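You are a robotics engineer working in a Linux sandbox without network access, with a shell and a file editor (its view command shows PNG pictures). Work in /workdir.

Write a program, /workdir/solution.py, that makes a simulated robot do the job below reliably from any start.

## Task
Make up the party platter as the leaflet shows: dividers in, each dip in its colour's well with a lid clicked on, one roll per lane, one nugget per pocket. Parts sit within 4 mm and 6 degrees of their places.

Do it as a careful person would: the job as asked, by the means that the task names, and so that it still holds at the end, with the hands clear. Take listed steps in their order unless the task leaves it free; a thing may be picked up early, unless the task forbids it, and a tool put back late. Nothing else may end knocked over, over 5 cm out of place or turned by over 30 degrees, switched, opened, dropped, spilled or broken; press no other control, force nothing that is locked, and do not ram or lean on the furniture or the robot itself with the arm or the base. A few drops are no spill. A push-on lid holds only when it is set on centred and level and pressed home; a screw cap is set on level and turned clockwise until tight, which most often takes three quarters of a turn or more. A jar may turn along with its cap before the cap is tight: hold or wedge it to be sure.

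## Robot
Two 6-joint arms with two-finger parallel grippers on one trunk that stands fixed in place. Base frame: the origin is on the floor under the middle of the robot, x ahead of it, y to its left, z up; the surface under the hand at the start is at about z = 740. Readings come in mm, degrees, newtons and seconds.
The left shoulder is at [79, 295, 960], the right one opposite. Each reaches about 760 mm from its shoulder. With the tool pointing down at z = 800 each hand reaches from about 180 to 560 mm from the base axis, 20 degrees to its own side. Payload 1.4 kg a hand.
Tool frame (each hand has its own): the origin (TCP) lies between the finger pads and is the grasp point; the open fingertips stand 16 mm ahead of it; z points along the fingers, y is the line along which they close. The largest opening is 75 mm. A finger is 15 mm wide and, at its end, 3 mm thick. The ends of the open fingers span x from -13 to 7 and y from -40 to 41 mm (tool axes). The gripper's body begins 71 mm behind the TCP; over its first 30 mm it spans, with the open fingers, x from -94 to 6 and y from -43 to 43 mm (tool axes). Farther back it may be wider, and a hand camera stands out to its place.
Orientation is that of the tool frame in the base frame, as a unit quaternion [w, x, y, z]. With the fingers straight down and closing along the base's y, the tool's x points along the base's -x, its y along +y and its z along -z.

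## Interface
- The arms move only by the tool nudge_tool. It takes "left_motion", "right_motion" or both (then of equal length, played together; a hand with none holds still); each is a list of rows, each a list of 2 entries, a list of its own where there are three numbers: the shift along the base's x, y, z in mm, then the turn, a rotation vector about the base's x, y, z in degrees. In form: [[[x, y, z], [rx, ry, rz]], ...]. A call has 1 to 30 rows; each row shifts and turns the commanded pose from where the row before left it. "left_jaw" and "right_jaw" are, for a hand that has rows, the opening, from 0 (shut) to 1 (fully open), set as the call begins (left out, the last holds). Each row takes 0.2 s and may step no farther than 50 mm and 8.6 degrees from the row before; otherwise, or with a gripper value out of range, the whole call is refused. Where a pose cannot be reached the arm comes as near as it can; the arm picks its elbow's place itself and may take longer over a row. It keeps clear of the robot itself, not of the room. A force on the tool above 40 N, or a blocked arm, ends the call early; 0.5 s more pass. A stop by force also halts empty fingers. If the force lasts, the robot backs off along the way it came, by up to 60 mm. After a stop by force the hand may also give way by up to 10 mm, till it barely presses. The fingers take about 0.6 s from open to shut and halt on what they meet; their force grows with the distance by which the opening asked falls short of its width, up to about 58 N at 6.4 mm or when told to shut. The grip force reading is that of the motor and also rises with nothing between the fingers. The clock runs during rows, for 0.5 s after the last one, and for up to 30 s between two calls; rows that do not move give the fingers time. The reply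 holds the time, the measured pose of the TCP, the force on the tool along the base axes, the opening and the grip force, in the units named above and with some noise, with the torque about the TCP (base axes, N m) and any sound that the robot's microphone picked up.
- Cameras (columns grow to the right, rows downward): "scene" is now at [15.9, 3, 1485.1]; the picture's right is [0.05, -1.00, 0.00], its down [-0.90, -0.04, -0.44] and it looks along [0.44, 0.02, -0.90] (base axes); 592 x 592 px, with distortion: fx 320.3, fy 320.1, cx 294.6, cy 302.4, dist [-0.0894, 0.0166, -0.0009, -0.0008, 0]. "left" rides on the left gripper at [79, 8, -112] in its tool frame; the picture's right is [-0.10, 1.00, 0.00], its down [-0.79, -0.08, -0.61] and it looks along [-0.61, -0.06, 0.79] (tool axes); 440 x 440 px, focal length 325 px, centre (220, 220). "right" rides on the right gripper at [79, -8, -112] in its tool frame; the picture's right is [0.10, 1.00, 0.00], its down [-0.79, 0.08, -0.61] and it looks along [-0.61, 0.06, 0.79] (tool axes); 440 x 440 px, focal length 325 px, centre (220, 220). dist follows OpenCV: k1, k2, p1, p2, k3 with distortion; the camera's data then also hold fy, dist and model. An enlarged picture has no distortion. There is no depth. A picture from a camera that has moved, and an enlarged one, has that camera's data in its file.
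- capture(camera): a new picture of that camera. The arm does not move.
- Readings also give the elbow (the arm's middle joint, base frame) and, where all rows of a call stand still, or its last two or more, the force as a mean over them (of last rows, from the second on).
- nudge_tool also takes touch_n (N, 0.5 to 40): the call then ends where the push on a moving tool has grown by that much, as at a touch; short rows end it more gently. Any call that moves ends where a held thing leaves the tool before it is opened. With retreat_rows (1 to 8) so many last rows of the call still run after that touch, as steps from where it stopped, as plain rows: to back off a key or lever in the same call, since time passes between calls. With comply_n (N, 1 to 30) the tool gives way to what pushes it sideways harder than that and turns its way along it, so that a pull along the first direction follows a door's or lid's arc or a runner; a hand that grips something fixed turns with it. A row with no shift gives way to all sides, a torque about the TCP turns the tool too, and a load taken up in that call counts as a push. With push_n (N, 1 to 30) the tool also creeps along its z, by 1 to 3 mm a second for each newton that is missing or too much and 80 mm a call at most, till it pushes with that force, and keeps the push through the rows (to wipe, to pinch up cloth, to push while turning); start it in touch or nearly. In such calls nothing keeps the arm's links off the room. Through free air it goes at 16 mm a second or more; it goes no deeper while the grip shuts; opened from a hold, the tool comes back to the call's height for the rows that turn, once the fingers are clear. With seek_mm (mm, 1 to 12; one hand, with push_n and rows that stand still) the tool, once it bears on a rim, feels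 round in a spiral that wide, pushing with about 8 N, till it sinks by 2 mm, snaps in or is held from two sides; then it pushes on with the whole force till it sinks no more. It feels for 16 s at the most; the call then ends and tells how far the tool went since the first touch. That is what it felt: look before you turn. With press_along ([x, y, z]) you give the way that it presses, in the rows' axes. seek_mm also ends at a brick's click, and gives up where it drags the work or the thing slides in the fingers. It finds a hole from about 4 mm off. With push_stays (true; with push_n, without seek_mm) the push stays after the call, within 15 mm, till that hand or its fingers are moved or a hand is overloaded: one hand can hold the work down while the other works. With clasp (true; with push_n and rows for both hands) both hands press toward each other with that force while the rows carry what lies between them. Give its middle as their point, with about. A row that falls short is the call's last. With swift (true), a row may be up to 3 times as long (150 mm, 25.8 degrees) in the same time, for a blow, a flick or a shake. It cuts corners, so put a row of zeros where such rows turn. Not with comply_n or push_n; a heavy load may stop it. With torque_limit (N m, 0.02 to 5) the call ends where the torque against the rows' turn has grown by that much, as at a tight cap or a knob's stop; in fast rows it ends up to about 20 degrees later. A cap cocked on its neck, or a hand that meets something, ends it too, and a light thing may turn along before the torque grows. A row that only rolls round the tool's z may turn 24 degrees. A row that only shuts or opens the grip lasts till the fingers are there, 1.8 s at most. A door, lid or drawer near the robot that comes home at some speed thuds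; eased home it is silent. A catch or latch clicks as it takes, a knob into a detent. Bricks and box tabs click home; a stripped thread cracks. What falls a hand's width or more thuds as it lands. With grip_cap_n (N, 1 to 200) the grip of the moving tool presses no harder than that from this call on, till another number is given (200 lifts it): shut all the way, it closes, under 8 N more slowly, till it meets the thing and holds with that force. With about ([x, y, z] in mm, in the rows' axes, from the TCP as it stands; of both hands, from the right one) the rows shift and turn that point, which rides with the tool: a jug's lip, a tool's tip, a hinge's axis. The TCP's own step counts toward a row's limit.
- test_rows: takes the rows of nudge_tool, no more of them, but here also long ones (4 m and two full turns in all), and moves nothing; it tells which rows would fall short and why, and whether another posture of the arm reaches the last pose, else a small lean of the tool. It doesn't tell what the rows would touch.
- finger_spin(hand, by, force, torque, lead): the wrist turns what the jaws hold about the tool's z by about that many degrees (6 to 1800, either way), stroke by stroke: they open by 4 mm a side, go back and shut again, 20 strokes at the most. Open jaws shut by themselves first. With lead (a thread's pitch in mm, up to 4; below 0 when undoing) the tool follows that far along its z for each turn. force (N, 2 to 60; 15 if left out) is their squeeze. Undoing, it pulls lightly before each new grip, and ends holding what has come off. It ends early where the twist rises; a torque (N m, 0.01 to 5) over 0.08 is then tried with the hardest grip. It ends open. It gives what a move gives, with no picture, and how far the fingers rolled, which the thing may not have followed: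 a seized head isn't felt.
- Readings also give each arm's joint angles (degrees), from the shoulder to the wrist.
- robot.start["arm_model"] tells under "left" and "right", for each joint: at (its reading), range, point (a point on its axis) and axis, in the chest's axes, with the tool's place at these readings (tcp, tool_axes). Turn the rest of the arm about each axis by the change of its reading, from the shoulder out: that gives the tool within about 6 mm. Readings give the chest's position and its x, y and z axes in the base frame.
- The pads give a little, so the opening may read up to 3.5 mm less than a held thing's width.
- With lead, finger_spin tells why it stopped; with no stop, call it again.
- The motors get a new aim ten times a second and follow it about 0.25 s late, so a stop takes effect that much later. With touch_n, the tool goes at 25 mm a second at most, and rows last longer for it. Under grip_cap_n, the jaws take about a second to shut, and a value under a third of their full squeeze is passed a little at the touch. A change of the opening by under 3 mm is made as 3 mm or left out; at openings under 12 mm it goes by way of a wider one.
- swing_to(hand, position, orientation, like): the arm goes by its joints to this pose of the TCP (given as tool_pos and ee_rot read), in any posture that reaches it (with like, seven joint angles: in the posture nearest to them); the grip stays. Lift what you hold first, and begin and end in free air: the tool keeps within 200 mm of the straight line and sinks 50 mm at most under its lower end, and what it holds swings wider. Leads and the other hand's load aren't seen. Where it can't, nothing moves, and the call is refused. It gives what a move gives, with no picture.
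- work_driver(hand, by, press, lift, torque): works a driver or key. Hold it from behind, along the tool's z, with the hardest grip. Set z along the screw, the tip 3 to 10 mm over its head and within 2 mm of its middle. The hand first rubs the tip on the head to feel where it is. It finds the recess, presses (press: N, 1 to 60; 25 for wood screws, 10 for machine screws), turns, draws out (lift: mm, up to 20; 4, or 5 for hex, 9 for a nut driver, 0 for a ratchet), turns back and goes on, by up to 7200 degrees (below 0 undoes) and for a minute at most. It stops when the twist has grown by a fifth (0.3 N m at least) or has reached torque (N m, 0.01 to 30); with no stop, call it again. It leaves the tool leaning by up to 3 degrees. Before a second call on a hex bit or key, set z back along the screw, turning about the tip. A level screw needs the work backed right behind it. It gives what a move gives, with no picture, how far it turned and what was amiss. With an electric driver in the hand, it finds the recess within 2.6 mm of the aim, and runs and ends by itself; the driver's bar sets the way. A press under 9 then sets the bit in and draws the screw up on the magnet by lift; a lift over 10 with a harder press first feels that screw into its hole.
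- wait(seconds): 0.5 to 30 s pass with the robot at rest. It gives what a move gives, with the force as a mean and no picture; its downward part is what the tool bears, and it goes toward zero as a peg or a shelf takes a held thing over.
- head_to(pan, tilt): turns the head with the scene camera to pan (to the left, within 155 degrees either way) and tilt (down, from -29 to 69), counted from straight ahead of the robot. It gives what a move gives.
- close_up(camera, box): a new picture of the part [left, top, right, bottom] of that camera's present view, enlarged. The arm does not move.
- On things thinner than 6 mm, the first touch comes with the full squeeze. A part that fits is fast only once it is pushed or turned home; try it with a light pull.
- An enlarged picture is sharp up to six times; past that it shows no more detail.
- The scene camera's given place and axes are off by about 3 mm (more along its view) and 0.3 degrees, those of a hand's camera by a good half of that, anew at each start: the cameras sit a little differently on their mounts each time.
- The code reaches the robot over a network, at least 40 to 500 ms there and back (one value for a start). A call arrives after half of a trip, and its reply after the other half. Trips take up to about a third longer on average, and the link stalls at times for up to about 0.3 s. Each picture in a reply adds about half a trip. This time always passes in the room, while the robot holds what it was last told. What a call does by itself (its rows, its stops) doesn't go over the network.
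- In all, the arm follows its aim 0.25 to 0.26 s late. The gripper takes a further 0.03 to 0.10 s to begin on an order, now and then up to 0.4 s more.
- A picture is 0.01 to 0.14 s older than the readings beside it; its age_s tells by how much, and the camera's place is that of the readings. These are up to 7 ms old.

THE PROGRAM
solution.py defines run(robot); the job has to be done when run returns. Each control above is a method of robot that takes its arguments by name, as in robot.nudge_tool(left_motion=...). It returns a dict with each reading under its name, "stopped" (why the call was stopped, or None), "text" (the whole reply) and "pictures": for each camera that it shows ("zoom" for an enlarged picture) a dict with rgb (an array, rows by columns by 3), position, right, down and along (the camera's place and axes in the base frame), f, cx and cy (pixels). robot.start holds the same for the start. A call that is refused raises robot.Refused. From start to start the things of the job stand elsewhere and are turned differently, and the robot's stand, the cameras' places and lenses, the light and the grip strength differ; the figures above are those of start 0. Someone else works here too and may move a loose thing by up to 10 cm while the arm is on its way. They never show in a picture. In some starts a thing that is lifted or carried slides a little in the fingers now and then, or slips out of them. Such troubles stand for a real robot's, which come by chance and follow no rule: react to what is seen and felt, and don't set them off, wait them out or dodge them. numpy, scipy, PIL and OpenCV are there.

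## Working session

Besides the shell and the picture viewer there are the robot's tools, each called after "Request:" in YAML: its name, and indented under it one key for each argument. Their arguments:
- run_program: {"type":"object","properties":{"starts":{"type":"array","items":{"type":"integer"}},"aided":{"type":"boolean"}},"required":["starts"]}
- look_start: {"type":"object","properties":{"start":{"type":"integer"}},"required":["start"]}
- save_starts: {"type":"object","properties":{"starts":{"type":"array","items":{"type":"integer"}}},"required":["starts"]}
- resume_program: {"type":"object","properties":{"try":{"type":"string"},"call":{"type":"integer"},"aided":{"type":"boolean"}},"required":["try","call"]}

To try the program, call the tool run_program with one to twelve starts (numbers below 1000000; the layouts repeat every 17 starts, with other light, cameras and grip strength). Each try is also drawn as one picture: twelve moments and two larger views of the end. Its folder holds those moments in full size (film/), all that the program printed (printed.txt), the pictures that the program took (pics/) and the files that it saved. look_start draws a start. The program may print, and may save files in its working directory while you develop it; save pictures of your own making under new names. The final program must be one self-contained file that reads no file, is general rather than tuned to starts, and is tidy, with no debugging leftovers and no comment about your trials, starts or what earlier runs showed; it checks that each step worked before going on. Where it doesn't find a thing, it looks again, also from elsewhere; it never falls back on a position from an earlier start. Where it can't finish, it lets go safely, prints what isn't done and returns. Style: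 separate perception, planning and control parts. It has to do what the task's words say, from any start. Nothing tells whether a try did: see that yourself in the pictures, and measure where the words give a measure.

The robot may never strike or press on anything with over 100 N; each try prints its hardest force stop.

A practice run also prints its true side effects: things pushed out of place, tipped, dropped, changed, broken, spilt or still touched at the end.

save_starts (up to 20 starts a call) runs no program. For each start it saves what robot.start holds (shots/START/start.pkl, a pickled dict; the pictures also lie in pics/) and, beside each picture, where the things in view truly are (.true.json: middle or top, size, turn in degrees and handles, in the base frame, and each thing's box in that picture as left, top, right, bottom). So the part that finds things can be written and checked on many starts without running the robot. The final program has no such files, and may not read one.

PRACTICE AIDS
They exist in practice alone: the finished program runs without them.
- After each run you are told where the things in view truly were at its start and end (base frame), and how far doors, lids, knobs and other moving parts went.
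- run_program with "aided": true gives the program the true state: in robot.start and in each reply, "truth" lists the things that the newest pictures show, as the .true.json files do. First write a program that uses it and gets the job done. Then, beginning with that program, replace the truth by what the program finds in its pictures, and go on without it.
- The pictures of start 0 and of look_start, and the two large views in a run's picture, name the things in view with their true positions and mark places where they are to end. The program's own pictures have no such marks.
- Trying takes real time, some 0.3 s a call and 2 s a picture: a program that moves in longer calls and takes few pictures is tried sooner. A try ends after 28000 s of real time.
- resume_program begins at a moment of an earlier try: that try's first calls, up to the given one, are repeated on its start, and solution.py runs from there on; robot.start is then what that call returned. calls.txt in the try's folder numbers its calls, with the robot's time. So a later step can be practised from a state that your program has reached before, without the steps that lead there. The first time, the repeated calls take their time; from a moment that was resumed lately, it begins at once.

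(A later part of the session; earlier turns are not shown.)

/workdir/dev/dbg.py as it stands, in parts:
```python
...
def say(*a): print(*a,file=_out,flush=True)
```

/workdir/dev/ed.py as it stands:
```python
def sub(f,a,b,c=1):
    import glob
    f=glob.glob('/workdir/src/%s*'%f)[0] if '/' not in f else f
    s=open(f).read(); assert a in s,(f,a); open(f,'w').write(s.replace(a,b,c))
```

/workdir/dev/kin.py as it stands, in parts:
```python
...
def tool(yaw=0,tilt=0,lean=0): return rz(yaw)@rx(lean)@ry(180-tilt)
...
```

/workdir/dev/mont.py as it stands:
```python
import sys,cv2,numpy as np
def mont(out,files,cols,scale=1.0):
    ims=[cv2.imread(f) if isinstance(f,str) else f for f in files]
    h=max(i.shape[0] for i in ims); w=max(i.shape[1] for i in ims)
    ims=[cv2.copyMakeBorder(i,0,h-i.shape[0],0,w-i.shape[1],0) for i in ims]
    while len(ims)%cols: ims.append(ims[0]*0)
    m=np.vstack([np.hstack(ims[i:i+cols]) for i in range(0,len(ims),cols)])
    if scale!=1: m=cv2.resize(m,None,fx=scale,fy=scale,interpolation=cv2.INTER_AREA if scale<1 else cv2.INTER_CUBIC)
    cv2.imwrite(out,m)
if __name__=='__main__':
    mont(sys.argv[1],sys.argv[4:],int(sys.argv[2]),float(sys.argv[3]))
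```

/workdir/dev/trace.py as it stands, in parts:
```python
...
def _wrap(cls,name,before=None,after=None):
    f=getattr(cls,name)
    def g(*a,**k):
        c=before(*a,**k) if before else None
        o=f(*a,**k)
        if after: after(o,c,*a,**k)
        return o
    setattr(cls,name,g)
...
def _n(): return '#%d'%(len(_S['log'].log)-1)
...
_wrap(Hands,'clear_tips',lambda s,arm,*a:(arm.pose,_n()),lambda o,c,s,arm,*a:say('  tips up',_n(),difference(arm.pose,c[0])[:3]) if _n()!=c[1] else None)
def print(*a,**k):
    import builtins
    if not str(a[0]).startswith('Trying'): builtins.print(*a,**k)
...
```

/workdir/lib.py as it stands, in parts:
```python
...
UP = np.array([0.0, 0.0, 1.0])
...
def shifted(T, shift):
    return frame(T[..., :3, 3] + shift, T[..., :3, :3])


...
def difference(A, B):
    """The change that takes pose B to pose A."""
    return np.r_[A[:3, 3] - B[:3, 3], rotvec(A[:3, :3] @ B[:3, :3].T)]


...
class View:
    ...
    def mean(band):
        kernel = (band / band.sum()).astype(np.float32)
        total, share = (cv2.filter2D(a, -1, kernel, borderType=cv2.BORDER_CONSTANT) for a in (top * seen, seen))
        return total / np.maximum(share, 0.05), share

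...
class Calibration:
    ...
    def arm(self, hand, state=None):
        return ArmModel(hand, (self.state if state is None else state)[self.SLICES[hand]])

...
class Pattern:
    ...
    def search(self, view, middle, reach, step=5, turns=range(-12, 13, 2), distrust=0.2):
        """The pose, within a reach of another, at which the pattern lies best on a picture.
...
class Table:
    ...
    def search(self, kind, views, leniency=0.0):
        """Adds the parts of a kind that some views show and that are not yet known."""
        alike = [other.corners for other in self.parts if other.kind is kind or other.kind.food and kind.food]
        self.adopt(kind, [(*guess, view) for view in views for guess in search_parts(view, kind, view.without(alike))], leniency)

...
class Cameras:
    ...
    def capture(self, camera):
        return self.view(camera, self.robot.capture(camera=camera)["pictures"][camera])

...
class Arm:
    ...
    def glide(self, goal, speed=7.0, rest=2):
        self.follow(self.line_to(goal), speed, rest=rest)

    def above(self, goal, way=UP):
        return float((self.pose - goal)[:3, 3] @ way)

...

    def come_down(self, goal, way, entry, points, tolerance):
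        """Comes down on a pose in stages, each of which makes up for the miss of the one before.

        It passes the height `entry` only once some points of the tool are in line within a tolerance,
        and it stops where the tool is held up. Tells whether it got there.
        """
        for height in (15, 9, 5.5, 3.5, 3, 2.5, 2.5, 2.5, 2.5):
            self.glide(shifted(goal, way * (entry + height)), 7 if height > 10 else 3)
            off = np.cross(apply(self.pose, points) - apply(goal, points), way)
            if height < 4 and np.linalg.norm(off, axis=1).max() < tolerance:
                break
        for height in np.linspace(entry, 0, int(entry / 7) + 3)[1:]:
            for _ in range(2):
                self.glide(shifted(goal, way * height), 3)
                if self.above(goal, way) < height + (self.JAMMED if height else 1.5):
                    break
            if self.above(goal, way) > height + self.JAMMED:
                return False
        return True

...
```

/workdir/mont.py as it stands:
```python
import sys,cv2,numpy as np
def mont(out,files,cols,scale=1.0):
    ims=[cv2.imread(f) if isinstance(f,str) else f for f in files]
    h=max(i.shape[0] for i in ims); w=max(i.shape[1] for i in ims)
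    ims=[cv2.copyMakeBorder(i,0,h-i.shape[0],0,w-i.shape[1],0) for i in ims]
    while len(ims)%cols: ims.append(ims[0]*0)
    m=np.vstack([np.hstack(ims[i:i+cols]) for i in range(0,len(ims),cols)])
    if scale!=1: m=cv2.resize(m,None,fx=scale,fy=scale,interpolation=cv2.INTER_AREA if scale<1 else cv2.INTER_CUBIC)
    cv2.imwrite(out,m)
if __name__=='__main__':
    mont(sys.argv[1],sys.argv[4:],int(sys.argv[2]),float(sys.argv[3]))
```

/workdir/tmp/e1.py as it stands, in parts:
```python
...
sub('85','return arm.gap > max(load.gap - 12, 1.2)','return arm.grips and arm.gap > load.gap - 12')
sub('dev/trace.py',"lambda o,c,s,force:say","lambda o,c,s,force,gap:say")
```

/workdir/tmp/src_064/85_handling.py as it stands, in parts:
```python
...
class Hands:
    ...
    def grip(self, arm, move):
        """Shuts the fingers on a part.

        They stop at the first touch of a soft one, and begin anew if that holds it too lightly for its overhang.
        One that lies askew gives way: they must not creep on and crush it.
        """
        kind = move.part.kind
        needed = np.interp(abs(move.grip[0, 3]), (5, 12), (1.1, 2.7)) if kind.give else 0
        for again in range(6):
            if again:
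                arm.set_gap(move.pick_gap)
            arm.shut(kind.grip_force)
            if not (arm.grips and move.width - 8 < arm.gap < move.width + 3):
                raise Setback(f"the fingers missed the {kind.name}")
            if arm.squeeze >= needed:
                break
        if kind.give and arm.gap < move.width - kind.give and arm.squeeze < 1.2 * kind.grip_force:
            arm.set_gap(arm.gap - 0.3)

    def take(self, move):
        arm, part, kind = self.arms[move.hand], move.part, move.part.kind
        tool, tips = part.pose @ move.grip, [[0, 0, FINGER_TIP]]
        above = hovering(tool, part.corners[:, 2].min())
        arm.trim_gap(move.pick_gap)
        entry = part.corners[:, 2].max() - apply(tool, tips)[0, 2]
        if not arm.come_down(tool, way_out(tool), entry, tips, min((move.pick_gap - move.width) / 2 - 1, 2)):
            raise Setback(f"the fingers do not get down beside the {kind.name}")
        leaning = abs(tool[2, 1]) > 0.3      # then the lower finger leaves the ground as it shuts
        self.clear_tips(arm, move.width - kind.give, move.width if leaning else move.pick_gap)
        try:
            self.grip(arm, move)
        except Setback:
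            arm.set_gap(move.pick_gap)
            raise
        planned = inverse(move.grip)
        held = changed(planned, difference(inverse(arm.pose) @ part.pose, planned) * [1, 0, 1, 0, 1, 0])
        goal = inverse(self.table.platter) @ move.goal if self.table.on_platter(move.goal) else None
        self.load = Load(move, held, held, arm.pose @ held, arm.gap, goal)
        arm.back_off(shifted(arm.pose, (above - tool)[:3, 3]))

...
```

Request:
resume_program:
  try: "065_start1024"
  call: 443

```text
start 1024: the program ran to its end; ended at 986 s after 3 calls; force stops 0; side effects: party roll1 broken; party roll1 is still touched; picture: runs/068_start1024/film.png
truly, at the start (base frame, mm): party platter middle [317.0, 20.0, 755.0], turned -88.0 degrees; platter divider middle [339.0, -377.0, 767.0], turned -89.0 degrees; platter divider middle [340.0, -423.0, 767.0], turned -89.0 degrees; golden spring roll middle [189.0, 436.0, 760.0], turned -85.0 degrees; golden spring roll middle [246.0, 444.0, 760.0], turned -90.0 degrees; golden spring roll middle [305.0, 440.0, 760.0], turned -87.0 degrees; golden spring roll middle [362.0, 448.0, 760.0], turned -91.0 degrees; golden spring roll middle [421.0, 443.0, 760.0], turned -86.0 degrees; golden spring roll middle [531.0, 478.0, 756.0], turned 137.0 degrees; golden nugget middle [193.0, 305.0, 759.0], turned -83.0 degrees; golden nugget middle [251.0, 315.0, 759.0], turned -94.0 degrees; golden nugget middle [309.0, 309.0, 759.0], turned 94.0 degrees; golden nugget middle [367.0, 319.0, 759.0], turned -85.0 degrees; golden nugget middle [425.0, 313.0, 759.0], turned 88.0 degrees; golden nugget middle [479.0, 354.0, 759.0], turned 97.0 degrees; chilli dip cup middle [327.0, -223.0,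 764.0], turned -89.0 degrees
truly, at the end (base frame, mm): party platter middle [317.0, 20.0, 755.0], turned -88.0 degrees; platter divider middle [315.0, 62.0, 765.0], turned -88.0 degrees; platter divider middle [318.0, -22.0, 765.0], turned -88.0 degrees; golden spring roll middle [189.0, 436.0, 760.0], turned -85.0 degrees; golden spring roll middle [297.0, 134.0, 759.0], turned 92.0 degrees; golden spring roll middle [372.0, 126.0, 758.0], turned -87.0 degrees; golden spring roll middle [331.0, 125.0, 758.0], turned -88.0 degrees; golden spring roll middle [409.0, 129.0, 758.0], turned -88.0 degrees; golden spring roll middle [531.0, 478.0, 756.0], turned 137.0 degrees; golden nugget middle [193.0, 305.0, 759.0], turned -83.0 degrees; golden nugget middle [251.0, 315.0, 759.0], turned -94.0 degrees; golden nugget middle [309.0, 309.0, 759.0], turned 94.0 degrees; golden nugget middle [367.0, 319.0, 759.0], turned -85.0 degrees; golden nugget middle [425.0, 313.0, 759.0], turned 88.0 degrees; golden nugget middle [479.0, 354.0, 759.0], turned 97.0 degrees; chilli dip cup middle [239.0, 16.0, 762.0], turned -86.0 degrees
start 982.0 [295.0, 111.9, 775.8] [-0.2, 0.9, 4.5] 34.6 0.0 None
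shut 985.9 [297.8, 110.4, 770.1] [0.4, 1.4, 0.7] 17.2 5.5 None
```

```bash
cd /workdir; ls runs/068_start1024/pics; python3 - <<'E'
import sys; sys.path[:0]=['dev','.']
from mont import mont
import glob
f=sorted(glob.glob('runs/068_start1024/pics/*_right.png'))
mont('tmp/a.png',['runs/065_start1024/pics/487_right.png']+f,3,1.5)
E
```

```text
499_right.json
499_right.png
501_right.json
501_right.png
```

View /workdir/tmp/a.png

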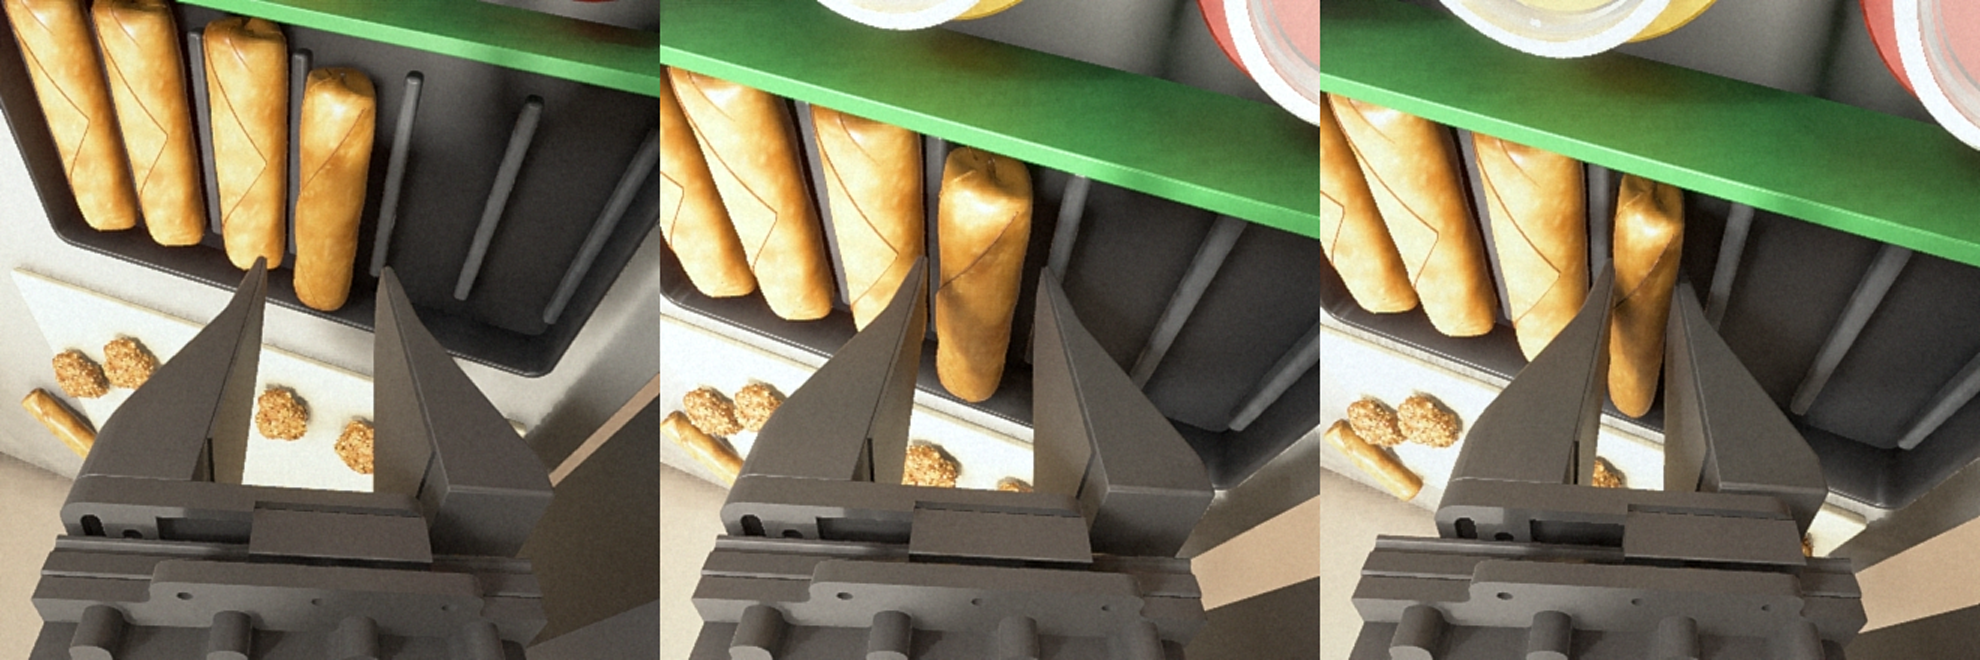

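```bash
cd /workdir; cat > solution.py <<'E'
S=[[0,0,0],[0,0,0]]
def show(t,r): print(t,r['t'],r['right_tool_pos'],r['right_contact_force'],r['right_finger_gap'],r['right_finger_force'],r['stopped'])
def run(robot):
    show('start',robot.start); z=robot.start['right_tool_pos'][2]
    for k in range(10):
        r=robot.nudge_tool(right_motion=[[[0,0,1.5],[0,0,0]],S,S]); show('up',r)
        if r['right_tool_pos'][2]>z+0.5: break
    r=robot.nudge_tool(right_motion=[S]*9,right_jaw=0,grip_cap_n=1.6); show('shut',r)
    robot.capture(camera="right")
E
```

```text
(no output)
```

Request:
resume_program:
  try: "065_start1024"
  call: 443

```text
start 1024: the program ran to its end; ended at 998 s after 12 calls; force stops 0; side effects: party roll1 is still touched; picture: runs/069_start1024/film.png
truly, at the start (base frame, mm): party platter middle [317.0, 20.0, 755.0], turned -88.0 degrees; platter divider middle [339.0, -377.0, 767.0], turned -89.0 degrees; platter divider middle [340.0, -423.0, 767.0], turned -89.0 degrees; golden spring roll middle [189.0, 436.0, 760.0], turned -85.0 degrees; golden spring roll middle [246.0, 444.0, 760.0], turned -90.0 degrees; golden spring roll middle [305.0, 440.0, 760.0], turned -87.0 degrees; golden spring roll middle [362.0, 448.0, 760.0], turned -91.0 degrees; golden spring roll middle [421.0, 443.0, 760.0], turned -86.0 degrees; golden spring roll middle [531.0, 478.0, 756.0], turned 137.0 degrees; golden nugget middle [193.0, 305.0, 759.0], turned -83.0 degrees; golden nugget middle [251.0, 315.0, 759.0], turned -94.0 degrees; golden nugget middle [309.0, 309.0, 759.0], turned 94.0 degrees; golden nugget middle [367.0, 319.0, 759.0], turned -85.0 degrees; golden nugget middle [425.0, 313.0, 759.0], turned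 88.0 degrees; golden nugget middle [479.0, 354.0, 759.0], turned 97.0 degrees; chilli dip cup middle [327.0, -223.0, 764.0], turned -89.0 degrees
truly, at the end (base frame, mm): party platter middle [317.0, 20.0, 755.0], turned -88.0 degrees; platter divider middle [315.0, 62.0, 765.0], turned -88.0 degrees; platter divider middle [318.0, -22.0, 765.0], turned -88.0 degrees; golden spring roll middle [189.0, 436.0, 760.0], turned -85.0 degrees; golden spring roll middle [297.0, 133.0, 759.0], turned 92.0 degrees; golden spring roll middle [373.0, 126.0, 758.0], turned -87.0 degrees; golden spring roll middle [331.0, 125.0, 758.0], turned -88.0 degrees; golden spring roll middle [409.0, 129.0, 758.0], turned -88.0 degrees; golden spring roll middle [531.0, 478.0, 756.0], turned 137.0 degrees; golden nugget middle [193.0, 305.0, 759.0], turned -83.0 degrees; golden nugget middle [251.0, 315.0, 759.0], turned -94.0 degrees; golden nugget middle [309.0, 309.0, 759.0], turned 94.0 degrees; golden nugget middle [367.0, 319.0, 759.0], turned -85.0 degrees; golden nugget middle [425.0, 313.0, 759.0], turned 88.0 degrees; golden nugget middle [479.0, 354.0, 759.0], turned 97.0 degrees; chilli dip cup middle [239.0, 16.0, 762.0], turned -86.0 degrees
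start 982.0 [295.0, 111.9, 775.8] [-0.2, 0.9, 4.5] 34.6 0.0 None
up 983.2 [295.1, 111.9, 775.9] [-1.0, 1.5, 4.1] 34.6 0.4 None
up 984.5 [295.2, 111.9, 776.0] [-1.7, 1.1, 3.4] 34.6 0.6 None
up 985.7 [295.2, 111.9, 776.0] [-1.1, 0.7, 2.5] 34.6 0.1 None
up 986.9 [295.2, 111.9, 776.1] [-0.6, -0.4, 1.4] 34.6 0.0 None
up 988.1 [297.1, 110.6, 776.1] [1.0, 0.6, 0.0] 34.6 0.2 None
up 989.4 [297.5, 110.2, 776.1] [-1.3, -1.4, 0.7] 34.6 0.2 None
up 990.6 [297.4, 110.2, 776.2] [-0.3, -1.1, 0.0] 34.6 0.0 None
up 991.9 [297.4, 109.7, 776.3] [0.0, 0.8, -0.6] 34.6 0.0 None
up 993.2 [297.4, 109.6, 776.3] [-0.3, 1.3, -1.5] 34.6 0.1 None
up 994.4 [297.0, 108.4, 776.7] [-0.7, 0.6, -1.2] 34.6 0.2 None
shut 997.5 [296.5, 108.3, 778.2] [0.3, 1.8, 0.9] 20.3 1.5 None
```

```bash
cd /workdir; cat dev/x16.py; cat dev/ed.py; ls dev | tr '\n' ' '; cat dev/dbg.py | head -40
```

```text
def _work(s):
    s.get_ready(); s.steps_behind.update((DIVIDER,CUP,LID)); s.do_step(ROLL)
Job.work=_work
def _rp2(s):
    T=s.table; print('rolls',[np.round(T.miss(T.occupant(pl),pl),1).tolist() if T.occupant(pl) else None for pl in T.places_of(ROLL)])
Job.report=_rp2
def sub(f,a,b,c=1):
    import glob
    f=glob.glob('/workdir/src/%s*'%f)[0] if '/' not in f else f
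    s=open(f).read(); assert a in s,(f,a); open(f,'w').write(s.replace(a,b,c))
a1.py a2.py a3.py a4.py a5.py a6.py a7.py a8.py c1.py c2.py c3.py c4.py c5.py c6.py c7.py c8.py d1.py d2.py d3.py d4.py d5.py data.py dbg.py ds.py e.py e1.py e2.py e20.py e21.py e22.py e23.py e3.py e4.py ed.py f1.py f2.py f3.py f4.py f5.py f6.py f7.py f8.py g1.py g2.py h1.py h2.py h3.py h4.py h5.py kin.py l.py mk.py mont.py n1.py n10.py n2.py n3.py n4.py n5.py n6.py n7.py n8.py n9.py p1.py p2.py p3.py p4.py p5.py p6.py p7.py p8.py p9.py r.py s.sh slips.py slips2.py st.py t1.py t10.py t11.py t12.py t13.py t14.py t16.py t17.py t18.py t19.py t2.py t20.py t21.py t22.py t23.py t24.py t25.py t26.py t27.py t28.py t29.py t3.py t30.py t31.py t32.py t33.py t34.py t35.py t36.py t37.py t38.py t39.py t4.py t40.py t41.py t42.py t43.py t44.py t5.py t6.py t7.py t8.py t9.py trace.py trk.py u.sh v.py v1.py v2.py vis.py w.py w2.py x0.py x1.py x10.py x11.py x12.py x13.py x14.py x15.py x16.py x17.py x18.py x19.py x2.py x20.py x3.py x3a.py x3b.py x3c.py x4.py x5.py x6.py x7.py x8.py x9.py y1.py y10.py y11.py y2.py y3.py y4.py y5.py y6.py y7.py y8.py y9.py 
import pickle as _pk
np.set_printoptions(precision=1,suppress=True,linewidth=200,floatmode='fixed',sign=' ')
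class Log:
    def __init__(s,robot): s.r=robot; s.log=[('start',{},robot.start)]; s.start=robot.start; s.Refused=robot.Refused
    def __getattr__(s,n):
        def f(**k):
            o=getattr(s.r,n)(**k); s.log.append((n,k,o)); return o
        return f
    def save(s): _pk.dump(s.log,open('log.pkl','wb'))
_out=open('out.txt','w')
def say(*a): print(*a,file=_out,flush=True)
```

```bash
cd /workdir; cat src/60_table.py src/65_cameras.py
```

```text
# ======================================================================================
# Perception: what is known of the table
# ======================================================================================

def within(pose, half, points):
    return outside_box(apply(inverse(pose), points), half) < 0


# For each kind: the least score of its outline in a search, and the least share of its edges that must be found.
CONVINCING = {DIVIDER: (0.6, 0.7), CUP: (0.35, 0.45), LID: (0.35, 0.55), ROLL: (0.8, 0.6), NUGGET: (0.8, 0.78)}


def convincing(kind, fit, leniency=0.0):
    least = 0.82 if fallen(kind, fit.pose) else CONVINCING[kind][1]
    return fit.visible >= 16 and fit.share > least * (1 - leniency)


class Table:
    """The platter, the boards, the leaflet and every part that has been found."""
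    MANY_POINTS = 30

    def __init__(self, calibration):
        self.calibration = calibration
        self.boards, self.leaflet, self.clips, self.parts = [], None, [], []
        self.false_leads = []      # where a part seemed to be, but a closer look did not find it
        self.places = [Place.at(kind, spot) for kind, spots in LEAFLET_STEPS for spot in spots]

    # ---- where things are

    @property
    def platter(self):
        return self.calibration.platter()

    def goal(self, place):
        return self.platter @ place.pose

    def on_platter(self, pose, margin=0.0):
        return bool(within(self.platter, PLATTER_HALF + margin, pose[:3, 3]))

    def on_table(self, pose):
        """The table's near edge runs just short of the boards."""
        return pose[0, 3] > min(board[0, 3] for board in self.boards) - BOARD_HALF[0] - 25

    def parts_of(self, kind):
        return [part for part in self.parts if part.kind is kind]

    def places_of(self, kind):
        return [place for place in self.places if place.kind is kind]

    def ground(self, points):
        """The height of the table, a board or the platter at some points."""
        on_board = np.any([within(board, BOARD_HALF, points) for board in self.boards], 0)
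        relief = platter_relief(apply(inverse(self.platter), points))
        return TABLE + np.where(relief > 0, relief, BOARD * on_board)

    def rings(self):
        return [apply(self.platter, circle(16) * RING_OUTER + (*well, RING_TOP)) for well in WELLS]

    def suits(self, part, place):
        if part.kind is CUP:
            return place is min(self.places_of(CUP), key=lambda well: abs(wrap(well.hue - part.hue)))
        return part.kind is place.kind

    def miss(self, part, place):
        """How far a part is from a place: in mm and in degrees."""
        off = inverse(self.goal(place)) @ part.pose
        turn = 0.0 if part.kind.round else abs(wrap(heading(off), 180))
        pitch = np.arcsin(min(abs(off[2, 0]), 1)) / DEG
        rise = max(off[2, 3] + abs(off[2, 0]) * DIVIDER.half[0] * (part.kind is DIVIDER), 0)
        return float(np.hypot(norm(off[:2, 3]), rise)), float(np.hypot(turn, slant(off) if part.kind.round else pitch))

    def occupant(self, place):
        """The part that lies at a place, however badly."""
        near = [part for part in self.parts_of(place.kind) if self.miss(part, place)[0] < 19]
        return min(near, key=lambda part: self.miss(part, place)[0], default=None)

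    def settled(self, part):
        return any(self.occupant(place) is part and self.suits(part, place) for place in self.places_of(part.kind))

    def blocker(self, place):
        """The part that lies at a place or reaches into it."""
        def intrudes(part):
            points = apply(inverse(self.goal(place)) @ part.pose, surface(-0.8 * part.kind.half, 0.8 * part.kind.half, 6))
            return (outside_box(points, place.kind.half, min(place.kind.half[:2])) < 0).any() and not self.settled(part)

        return self.occupant(place) or next(filter(intrudes, self.parts), None)

    def stacked(self, part, kind):
        """The lid on a cup, or the cup under a lid."""
        return next((other for other in self.parts_of(kind) if {kind, part.kind} == {CUP, LID}
                     and norm((other.centre - part.centre)[:2]) < 19), None)

    def board_beside(self, kind, pose):
        """The side, 1 or -1, on which a roll on the table lies along a board's edge; else 0."""
        lines = np.array([[(x, y, 0) for x in range(-40, 41, 20)] for y in (-20, 0, 20)])
        right, under, left = self.ground(apply(frame(pose[:3, 3], rz(heading(pose))), lines)) - TABLE
        return 0 if kind is not ROLL or under.any() else int(np.median(left) == BOARD) - int(np.median(right) == BOARD)

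    def resting(self, kind, pose):
        """The pose in which a part would lie still where it is, and the doubt about that."""
        level, side = frame(pose[:3, 3], rz(heading(pose))), self.board_beside(kind, pose)
        if side:
            return self.on_edge(kind, pose, side * ROLL_LEAN / 2)[0], spread([5, 5, 1], [1, 1, 9])
        for place in self.places_of(kind):
            way = self.goal(place)[:3, 3] - pose[:3, 3]
            if norm(way[:2]) < 15:
                height, tilt = {DIVIDER: (6, [1, 3]), LID: (2, [4, 4])}.get(kind, (0.7, [2, 2]))
                return shifted(level, UP * way[2]), spread([4, 4, height], [*tilt, 8])
        rim, middle, core = apply(level, circle(72) * [*kind.sole, 0] * np.reshape([1, 0.5, 0.2], (3, 1, 1)))
        sole = np.vstack([rim, middle, core])
        heights = self.ground(sole)
        plane = linprog([0, 0, 1], A_ub=-np.c_[sole[:, :2] - pose[:2, 3], np.ones(len(sole))], b_ub=-heights,
                        bounds=[(-0.4, 0.4), (-0.4, 0.4), (None, None)]).x
        centre = np.r_[pose[:2, 3], plane[2] + kind.half[2]]
        firm = self.ground(middle).min() > heights.max() - 1
        height, tilt = (0.5, 25 / kind.half[0]) if firm else (1.5, 5.0)
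        tipped = rot(np.arctan([plane[1], -plane[0], 0]) / DEG)
        return frame(centre, tipped @ level[:3, :3]), spread([5, 5, height], [tilt, tilt, 9])

    def propped(self, kind, pose, angle):
        """The same for a part that leans at some angle on a step beside it."""
        level = frame(pose[:3, 3], rz(heading(pose)))
        around = circle(72) * (kind.half + 9) @ level[:3, :3].T
        heights = self.ground(pose[:3, 3] + around)
        R = rot(np.cross(unit((heights - heights.mean()) @ around), UP) * angle) @ level[:3, :3]
        return frame((*pose[:2, 3], heights.min() - (kind.hull @ R[2]).min()), R), spread([5, 5, 1.5], [6, 6, 9])

    def on_edge(self, kind, pose, angle):
        """The same for a part that has rolled onto its long edge or its side."""
        R = rz(heading(pose)) @ rx(angle)
        return frame((*pose[:2, 3], self.ground(pose[:3, 3]) - (kind.hull @ R[2]).min()), R), spread([5, 5, 1.5], [8, 8, 9])

    # ---- the platter in a picture

    def sight(self, view):
        """Finds the platter in a view near where it is expected, and calibrates on it."""
        mask = view.covered.copy()
        for part in self.parts:
            view.cover(mask, part.corners, 1.5)
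        expected, doubt = self.platter, self.calibration.doubt(view)
        wide = np.trace(doubt[:2, :2]) > 3 ** 2
        start = align_rings(view, expected) if wide and view.camera != "scene" else None
        fit = fit_platter(view, expected, doubt, mask, start, wide)
        if fit.share < 0.85 and not wide:
            looser = doubt + spread([4, 4, 0], [0, 0, 1])
            nudged = max((fit_platter(view, expected, looser, mask, shifted(expected, shift))
                          for shift in combinations((-5, 0, 5), (-5, 0, 5), [0]).T), key=lambda fit: fit.matched)
            if nudged.matched > 1.2 * fit.matched and nudged.share > 0.7 and nudged.visible >= self.MANY_POINTS:
                self.calibration.loosen_platter(4, 1)
                fit, doubt = nudged, looser
        if fit.visible < self.MANY_POINTS or fit.share < 0.55:
            return False
        self.calibration.update(view, expected, doubt, fit)
        self.carry_along(expected)
        return True

    def sight_all(self, views):
        """Those of some views that show the platter, all placed to suit what they tell together."""
        found = [(view, inverse(self.platter) @ view.pose) for view in views if self.sight(view)]
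        for view, relative in found:
            view.pose = self.platter @ relative
        return [view for view, _ in found]

    def carry_along(self, old_platter):
        for part in self.parts:
            if within(old_platter, PLATTER_HALF, part.centre):
                part.pose = self.platter @ inverse(old_platter) @ part.pose

    def read_ring_colours(self, view):
        for place in self.places_of(CUP):
            ring = circle(24) * (RING_INNER + RING_OUTER) / 2 + (*place.pose[:2, 3], RING_TOP)
            place.hue = hue_at(view, apply(self.platter, ring))

    # ---- the parts in a picture

    def hiding(self, view, part):
        """The mask of what hides a part or looks like it."""
        lifted = part.corners[:, 2].min() > TABLE + RIM_TOP + 10
        mask, kind = (view.covered_by_robot if lifted else view.covered).copy(), part.kind
        for other in self.parts:
            nearer = view.local(other.centre)[2] < view.local(part.centre)[2] and other.corners[:, 2].max() > part.centre[2]
            alike = other.kind is kind or kind.food and (other.kind.food or other.kind is CUP)
            if other is not part and (alike or nearer) and other is not self.stacked(part, other.kind):
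                view.cover(mask, other.corners, 1.5)
        for side in (-1, 1) if kind is DIVIDER else ():
            view.cover(mask, apply(self.platter, box((-3.2, -170, 0), (0, 170, RIM_TOP)) * [side, 1, 1] + [side * 125, 0, 0]))
        for ring in self.rings() if kind.food else ():
            view.cover(mask, ring)
        return mask

    def locate(self, part, views, reach=6.0, likely=None):
        """Fits a part that lies at rest near its known pose; a likely pose stands if it fits nearly as well."""
        masks = [(view, self.hiding(view, part)) for view in views]

        def fit_lying(lie, *how, shape=part.kind, step=180 if part.kind is NUGGET else 360):
            fits = []
            for turn in range(0, 360, step):
                first = fit_part(shape, masks, *lie(part.kind, turned(part.pose, turn), *how), reach=reach)
                fits.append(fit_part(shape, masks, *lie(part.kind, first.pose, *how), first.pose, reach / 2))
            return max(fits, key=lambda fit: fit.share)

        best = fit_lying(self.resting)
        if part.kind is NUGGET and best.visible and best.share < 0.85 and not self.on_platter(part.pose):
            for lie, angle in ((self.propped, 14), (self.propped, 32), (self.on_edge, 60), (self.on_edge, -60)):
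                fit = fit_lying(lie, angle)
                if fit.share > best.share + 0.08 and slant(fit.pose) > (8 if lie == self.propped else ON_EDGE):
                    best = fit
        if fallen(part.kind, part.pose):
            standing = fit_lying(self.resting, shape=SAUCE)
            fit = max(fit_lying(self.on_edge, CUP_ON_SIDE, shape=SAUCE, step=30), fit_lying(self.on_edge, 180, shape=SAUCE),
                      key=lambda fit: fit.matched / (fit.visible + 10))
            if fit.share > max(best.share, standing.share * (slant(standing.pose) < 30)) and fallen(CUP, fit.pose):
                return fit
        if likely is None:
            return best
        kept = fit_part(part.kind, masks, likely, spread([0.7, 0.7, 0.5], [0.7, 0.7, 1.5]), reach=2.5)
        return kept if kept.matched > 0.9 * best.matched else best

    def review(self, views, parts):
        """Looks at known parts again; gives those that are plainly not where they were.

        A hand's camera sees them at a slant, so small changes count only in the scene camera's views.
        """
        gone = []
        for part in parts:
            fits = [self.locate(part, [view], likely=part.pose) for view in views
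                    if view.clear(view.project(part.corners)).any() and not self.stacked(part, LID)]
            good = [fit for fit in fits if convincing(part.kind, fit, 0.2)]
            if good:
                pose = max(good, key=lambda fit: fit.matched).pose
                if views[0].camera == "scene" or norm(pose[:3, 3] - part.centre) > 3:
                    part.pose = pose
            elif any(fit.visible >= self.MANY_POINTS for fit in fits):
                gone.append(part)
        return gone

    def forget(self, parts):
        self.parts = [part for part in self.parts if part not in parts]

    def around(self, part, distance):
        return [other for other in self.parts if other is not part and norm(other.centre - part.centre) < distance]

    def missing(self):
        return [kind for kind, _ in LEAFLET_STEPS if len(self.parts_of(kind)) < kind.count]

    def search(self, kind, views, leniency=0.0):
        """Adds the parts of a kind that some views show and that are not yet known."""
        alike = [other.corners for other in self.parts if other.kind is kind or other.kind.food and kind.food]
        self.adopt(kind, [(*guess, view) for view in views for guess in search_parts(view, kind, view.without(alike))], leniency)

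    def search_fallen(self, views):
        """The same for cups that have fallen over: any patch of colour that nothing else accounts for may be one."""
        coloured = [part.corners for part in self.parts if part.kind is not LID] + self.rings()
        self.adopt(CUP, [(*guess, view) for view in views for guess in search_patches(view, view.without(coloured))])

    def adopt(self, kind, guesses, leniency=0.0):
        """Adds the parts that bear a closer look. Each guess is a score, a pose and the view that it comes from."""
        def rank(guess):
            return 0.15 * sum(norm(lead - guess[1][:3, 3]) < 25 for lead in self.false_leads) - guess[0]

        for score, pose, view in sorted(guesses, key=rank):
            if score > CONVINCING[kind][0] * (1 - leniency) and self.on_table(pose) and kind in self.missing():
                drop = self.resting(kind, pose)[0][2, 3] - pose[2, 3]
                part = Part(kind, shifted(pose, (pose[:3, 3] - view.eye) * drop / (pose[2, 3] - view.eye[2])))
                if not self.taken(part) and self.examine(part, view, leniency) and not self.taken(part):
                    self.parts.append(part)

    def examine(self, part, view, leniency):
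        """Fits a part to a view near a guess; tells whether it is truly there.

        The ring of an empty well looks much like a cup; only the scene camera sees far enough into it to tell.
        """
        fit = self.locate(part, [view], 9)
        if part.kind is CUP and fit.share < 0.56:
            lying = self.locate(Part(CUP, part.pose @ frame(R=rx(CUP_ON_SIDE))), [view], 9)
            if lying.visible > 1.5 * self.MANY_POINTS and convincing(CUP, lying):
                fit = lying
        part.pose, part.hue = fit.pose, sauce_hue(view, fit.pose)
        like_ring = part.kind is CUP and self.on_platter(fit.pose) and not fallen(CUP, fit.pose)
        if like_ring and (view.camera != "scene" or hollow(view, fit.pose)):
            return False
        return fit.visible >= self.MANY_POINTS and convincing(part.kind, fit, leniency)

    def taken(self, part):
        """Whether what was found at a pose is already accounted for."""
        rivals = [other for other in self.parts if not (part.kind is LID and other.kind is CUP)]
        return any(within(other.pose, other.kind.half + 4, part.centre) for other in rivals)


class Cameras:
    """Takes pictures, and marks in each what the robot and the leaflet cover."""

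    def __init__(self, robot, arms, table):
        self.robot, self.arms, self.table = robot, arms, table
        self.whole_scene = None

    def view(self, camera, picture):
        view = View(picture, self.table.calibration.camera(camera, stated_pose(picture)), camera)
        for arm in self.arms.values():
            if arm.hand == camera:
                view.cover_hand(view.pose @ inverse(arm.model.mount), arm.gap)
            else:
                view.cover_arm(arm.hand, arm.joints + arm.model.offsets)
        view.cover(view.covered, box(PLATE_LOW, PLATE_HIGH), 3)
        view.covered_by_robot = view.covered.copy()
        if self.table.leaflet is not None:
            view.cover(view.covered, apply(self.table.leaflet, LEAFLET), 4)
        return view

    def capture(self, camera):
        return self.view(camera, self.robot.capture(camera=camera)["pictures"][camera])

    def overview(self):
        self.whole_scene = self.capture("scene")
        return self.whole_scene

    def close_up(self, points):
        uv = self.whole_scene.project(points)
        size = np.array(self.whole_scene.covered.shape[::-1]) - 1
        half = min(np.ptp(uv, axis=0).max(), size.min()) / 2
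        middle = np.clip((uv.min(0) + uv.max(0)) / 2, half, size - half)
        reply = self.robot.close_up(camera="scene", box=[int(v) for v in (*(middle - half), *(middle + half))])
        return self.view("scene", reply["pictures"]["zoom"])

    def platter(self):
        return self.close_up(apply(self.table.platter, box((-135, -180, 15), (135, 180, 15))))

    def sides(self):
        y = self.table.platter[1, 3]
        return [self.close_up(box((160, y + side * 150, TABLE), (far, y + side * 560, TABLE)))
                for side, far in ((1, 820), (-1, 700))]
```

```bash
cd /workdir; python3 - <<'E'
import sys; sys.path[:0]=['dev']
from ed import *
sub('80','''    def come_down(self, goal, way, entry, points, tolerance):''','''    def ease_off(self):
        """Raises the command till the tool no longer bears on what holds it up."""
        rest = self.pose
        for _ in range(8):
            if self.above(rest) < 0.6:
                self.glide(shifted(self.pose, UP * 1.5), 3)

    def come_down(self, goal, way, entry, points, tolerance):''')
sub('85','''        leaning = abs(tool[2, 1]) > 0.3 ''','''        if kind.give and arm.above(tool) > 1.5:      # fingers that slide off something would shut too hard
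            arm.ease_off()
        leaning = abs(tool[2, 1]) > 0.3 ''')
sub('85','move.width - 8 < arm.gap','move.width - 9 < arm.gap')
s=open('dev/trace.py').read()
if 'ease_off' not in s:
    s=s.replace("def print(*a,**k):","_wrap(Arm,'ease_off',lambda s:(s.pose,_n()),lambda o,c,s:say('  EASE',c[1],_n(),difference(s.pose,c[0])[:3]))\ndef print(*a,**k):")
    open('dev/trace.py','w').write(s)
E
grep -n "ease_off" -B6 -A8 src/85_handling.py; ./build.sh dev/trace.py dev/x16.py; grep -n "2[0-9]\.[0-9] \|down" /dev/null; ls runs | tail -30 | tr '\n' ' '
```

```text
166-        above = hovering(tool, part.corners[:, 2].min())
167-        arm.trim_gap(move.pick_gap)
168-        entry = part.corners[:, 2].max() - apply(tool, tips)[0, 2]
169-        if not arm.come_down(tool, way_out(tool), entry, tips, min((move.pick_gap - move.width) / 2 - 1, 2)):
170-            raise Setback(f"the fingers do not get down beside the {kind.name}")
171-        if kind.give and arm.above(tool) > 1.5:      # fingers that slide off something would shut too hard
172:            arm.ease_off()
173-        leaning = abs(tool[2, 1]) > 0.3      # then the lower finger leaves the ground as it shuts
174-        self.clear_tips(arm, move.width - kind.give, move.width if leaning else move.pick_gap)
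175-        try:
176-            self.grip(arm, move)
177-        except Setback:
178-            arm.set_gap(move.pick_gap)
179-            raise
180-        planned = inverse(move.grip)
062_start367 063_start161 063_start178 063_start200 063_start208 063_start343 063_start39 063_start58 063_start59 064_start1013 064_start1014 064_start1015 064_start1016 064_start1017 064_start1018 064_start1019 064_start1020 064_start1021 064_start1022 065_start1023 065_start1024 065_start1025 065_start1026 065_start1027 065_start1028 065_start1029 066_start1024 067_start1024 068_start1024 069_start1024 
```

Request:
resume_program:
  try: "065_start1024"
  call: 409

```text
start 1024: the program ran to its end; ended at 1556 s after 259 calls; force stops 0; side effects: none; picture: runs/070_start1024/film.png
truly, at the start (base frame, mm): party platter middle [317.0, 20.0, 755.0], turned -88.0 degrees; platter divider middle [339.0, -377.0, 767.0], turned -89.0 degrees; platter divider middle [340.0, -423.0, 767.0], turned -89.0 degrees; golden spring roll middle [189.0, 436.0, 760.0], turned -85.0 degrees; golden spring roll middle [246.0, 444.0, 760.0], turned -90.0 degrees; golden spring roll middle [305.0, 440.0, 760.0], turned -87.0 degrees; golden spring roll middle [362.0, 448.0, 760.0], turned -91.0 degrees; golden spring roll middle [421.0, 443.0, 760.0], turned -86.0 degrees; golden spring roll middle [531.0, 478.0, 756.0], turned 137.0 degrees; golden nugget middle [193.0, 305.0, 759.0], turned -83.0 degrees; golden nugget middle [251.0, 315.0, 759.0], turned -94.0 degrees; golden nugget middle [309.0, 309.0, 759.0], turned 94.0 degrees; golden nugget middle [367.0, 319.0, 759.0], turned -85.0 degrees; golden nugget middle [425.0, 313.0, 759.0], turned 88.0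 degrees; golden nugget middle [479.0, 354.0, 759.0], turned 97.0 degrees; chilli dip cup middle [327.0, -223.0, 764.0], turned -89.0 degrees
truly, at the end (base frame, mm): party platter middle [317.0, 20.0, 755.0], turned -88.0 degrees; platter divider middle [315.0, 62.0, 765.0], turned -88.0 degrees; platter divider middle [318.0, -22.0, 765.0], turned -88.0 degrees; golden spring roll middle [216.0, 122.0, 758.0], turned -87.0 degrees; golden spring roll middle [292.0, 125.0, 757.0], turned 92.0 degrees; golden spring roll middle [373.0, 126.0, 758.0], turned -87.0 degrees; golden spring roll middle [331.0, 125.0, 758.0], turned -88.0 degrees; golden spring roll middle [409.0, 129.0, 758.0], turned -88.0 degrees; golden spring roll middle [252.0, 125.0, 758.0], turned 91.0 degrees; golden nugget middle [193.0, 305.0, 759.0], turned -83.0 degrees; golden nugget middle [251.0, 315.0, 759.0], turned -94.0 degrees; golden nugget middle [309.0, 309.0, 759.0], turned 94.0 degrees; golden nugget middle [367.0, 319.0, 759.0], turned -85.0 degrees; golden nugget middle [425.0, 313.0, 759.0], turned 88.0 degrees; golden nugget middle [479.0, 354.0, 759.0], turned 97.0 degrees; chilli dip cup middle [239.0, 16.0, 762.0], turned -86.0 degrees
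rolls [[1.8, 1.2], [2.4, 0.8], [1.7, 0.9], [0.9, 1.1], [2.1, 1.4], [2.0, 0.4]]
```

```bash
cd /workdir; cat runs/070_start1024/out.txt; grep -h "down #" runs/06[0-3]*/out.txt | wc -l; python3 - <<'E'
import glob,re,numpy as np
v=[]
for f in glob.glob('/workdir/runs/0[4-6]*/out.txt'):
    L=open(f).read().split('\n'); kind=None; first=False
    for l in L:
        m=re.search(r'MOVE (\w) (\w+)\(',l)
        if m: kind=m.group(2); first=True; mv=l
        m=re.search(r'down #\d+ (\d+) miss \[(.*?)\](.*)',l)
        if m and kind=='roll' and first:
            first=False; z=float(m.group(2).replace('-',' -').split()[2]); v.append(z)
            if z>1.5: print(f.split('/')[3],mv,l)
v=np.array(v); print(len(v),np.percentile(v,[1,10,50,90,99]),(v>1.5).mean())
E
```

```text
  sight #6 left False (119, 373) [ 0.0  0.0  0.0]
  sight #10 left False (28, 385) [ 0.0  0.0  0.0]
  sight #12 left False (89, 402) [ 0.0  0.0  0.0]
#17 survey [2, 1, 3, 1, 5]
  sight #30 right False (85, 206) [ 0.0  0.0  0.0]
  sight #34 right False (52, 227) [ 0.0  0.0  0.0]
#41 survey [2, 1, 3, 1, 6]
#58 survey [2, 1, 3, 1, 6]
ready [2, 2, 3, 6, 6] platter [ 318.0   20.5    2.3] offsets [-3.8 -1.0  4.5] [-1.8  0.3  0.7]
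#97 t1155 MOVE l roll(297,136)->(294,125) c11.3 y180 t0 l18 a-14 g28/35/33
  seen #101 [-0.7 -1.3  0.6 -6.8 -0.1 -1.7] (128, 129) 
  down #109 8 miss [ 1.5 -2.1  0.7 -0.5 -0.4 -0.4] 
  shut 22.1 1.3
  shut 22.4 1.5
  shut 22.6 1.1
  shut 21.8 1.4
  shut 19.2 5.1
#119 SETBACK the fingers missed the roll (128, 129)
  gone #124 [('dip', array([ 406.3,  163.3,  768.5]))]
#124 survey [2, 1, 3, 6, 6]
#126 look right [ 195.0 -244.5  755.0] True
#128 look right [ 195.0 -384.5  755.0] True
#130 look right [ 640.0 -244.5  755.0] True
#132 look right [ 640.0 -384.5  755.0] True
#135 look left [ 420.0  456.5  755.0] True
#138 look right [ 420.0 -244.5  755.0] True
#141 look left [ 420.0  316.5  755.0] True
#144 look right [ 420.0 -384.5  755.0] True
#146 look right [ 195.0   20.6  755.0] True
#148 look right [ 400.0   20.6  755.0] True
#148 t1300 MOVE l roll(292,135)->(293,125) c3.7 y180 t0 l0 a-14 g28/38/33
  seen #152 [-0.6 -1.0  0.0  5.8 -1.0  3.7] (107, 112) 
  down #162 8 miss [ 0.3  0.8 -1.1  0.3 -0.2 -0.0] 
  shut 24.7 3.0
  held #166 [ 0.2  0.7  0.0 -0.0 -0.0 -0.7] ('roll', 77, 79) platter (23, 82) 
  down #173 7 miss [ 0.2  0.6 -0.4  0.1  0.1  0.1] 
  put #176 (111, 127) [-1.1  0.6 -0.1] [ 1.3  1.0] 
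#176 t1375 MOVE l roll(529,476)->(254,124) c4.6 y180 t30 l6 a6 g28/43/33
  seen #178 [ 4.5  0.7 -0.9 -8.0 -0.3 -5.6] (95, 111) 
  down #186 8 miss [ 0.3  0.2  0.3 -0.1  0.0 -0.0] 
  shut 26.0 1.3
  shut 24.7 3.1
  held #193 [ 3.4  1.5 -0.8 -0.1 -2.3 -0.1] ('roll', 58, 67) platter (64, 67) 
  down #200 7 miss [-0.3 -0.4  0.5 -0.0  0.0 -0.1] 
  put #203 (77, 92) [-0.9 -4.2  0.1] [ 4.3  3.0] 
#203 t1441 MOVE l roll(253,119)->(254,123) c3.0 y180 t0 l0 a0 g28/38/33
  seen #205 [-0.0  2.4 -0.2 -3.4  0.3  0.9] (116, 124) 
  down #215 8 miss [ 0.1  0.4  0.4 -0.1  0.1  0.2] 
  shut 24.4 3.5
  held #219 [-0.1  1.0 -0.3  0.0  0.2 -1.1] ('roll', 58, 58) platter (21, 59) 
  down #226 7 miss [-0.9  1.1  0.1  0.2  0.2  0.0] 
  put #229 (113, 123) [-1.8  1.6  0.1] [ 2.4  1.1] 
#229 t1491 MOVE l roll(188,435)->(215,122) c6.4 y0 t-20 l0 a33 g28/44/33
  seen #232 [ 2.4 -2.3 -0.3 -0.2 -0.1  0.1] (127, 130) 
  down #240 8 miss [-0.4 -0.3 -0.6 -0.1  0.0  0.1] 
  shut 23.7 5.2
  held #244 [ 2.5 -1.9  0.1  0.0  0.2  0.6] ('roll', 49, 51) platter (32, 32) 
  down #251 7 miss [ 0.9 -0.5 -0.3 -0.2 -0.3 -0.0] 
  tips up #252 [ 0.8 -0.6  3.9]
  put #255 (127, 130) [ 2.1  0.6  0.0] [ 2.2  0.5] 
#259 survey [2, 1, 3, 6, 6]
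real 259 s
116
048_start174 #220 t474 MOVE l roll(212,118)->(213,122) c6.0 y0 t0 l0 a14 g28/35/33   down #231 7 miss [-0.5  0.2 13.0  0.2  0.2  0.0] JAM
049_start98 #162 t406 MOVE l roll(568,484)->(317,126) c6.6 y180 t0 l12 a-14 g28/37/33   down #174 9 miss [-0.2  0.2  3.4  0.1  0.3 -0.1] 
492 [-1.6 -1.   0.   0.9  1.4] 0.0040650406504065045
```

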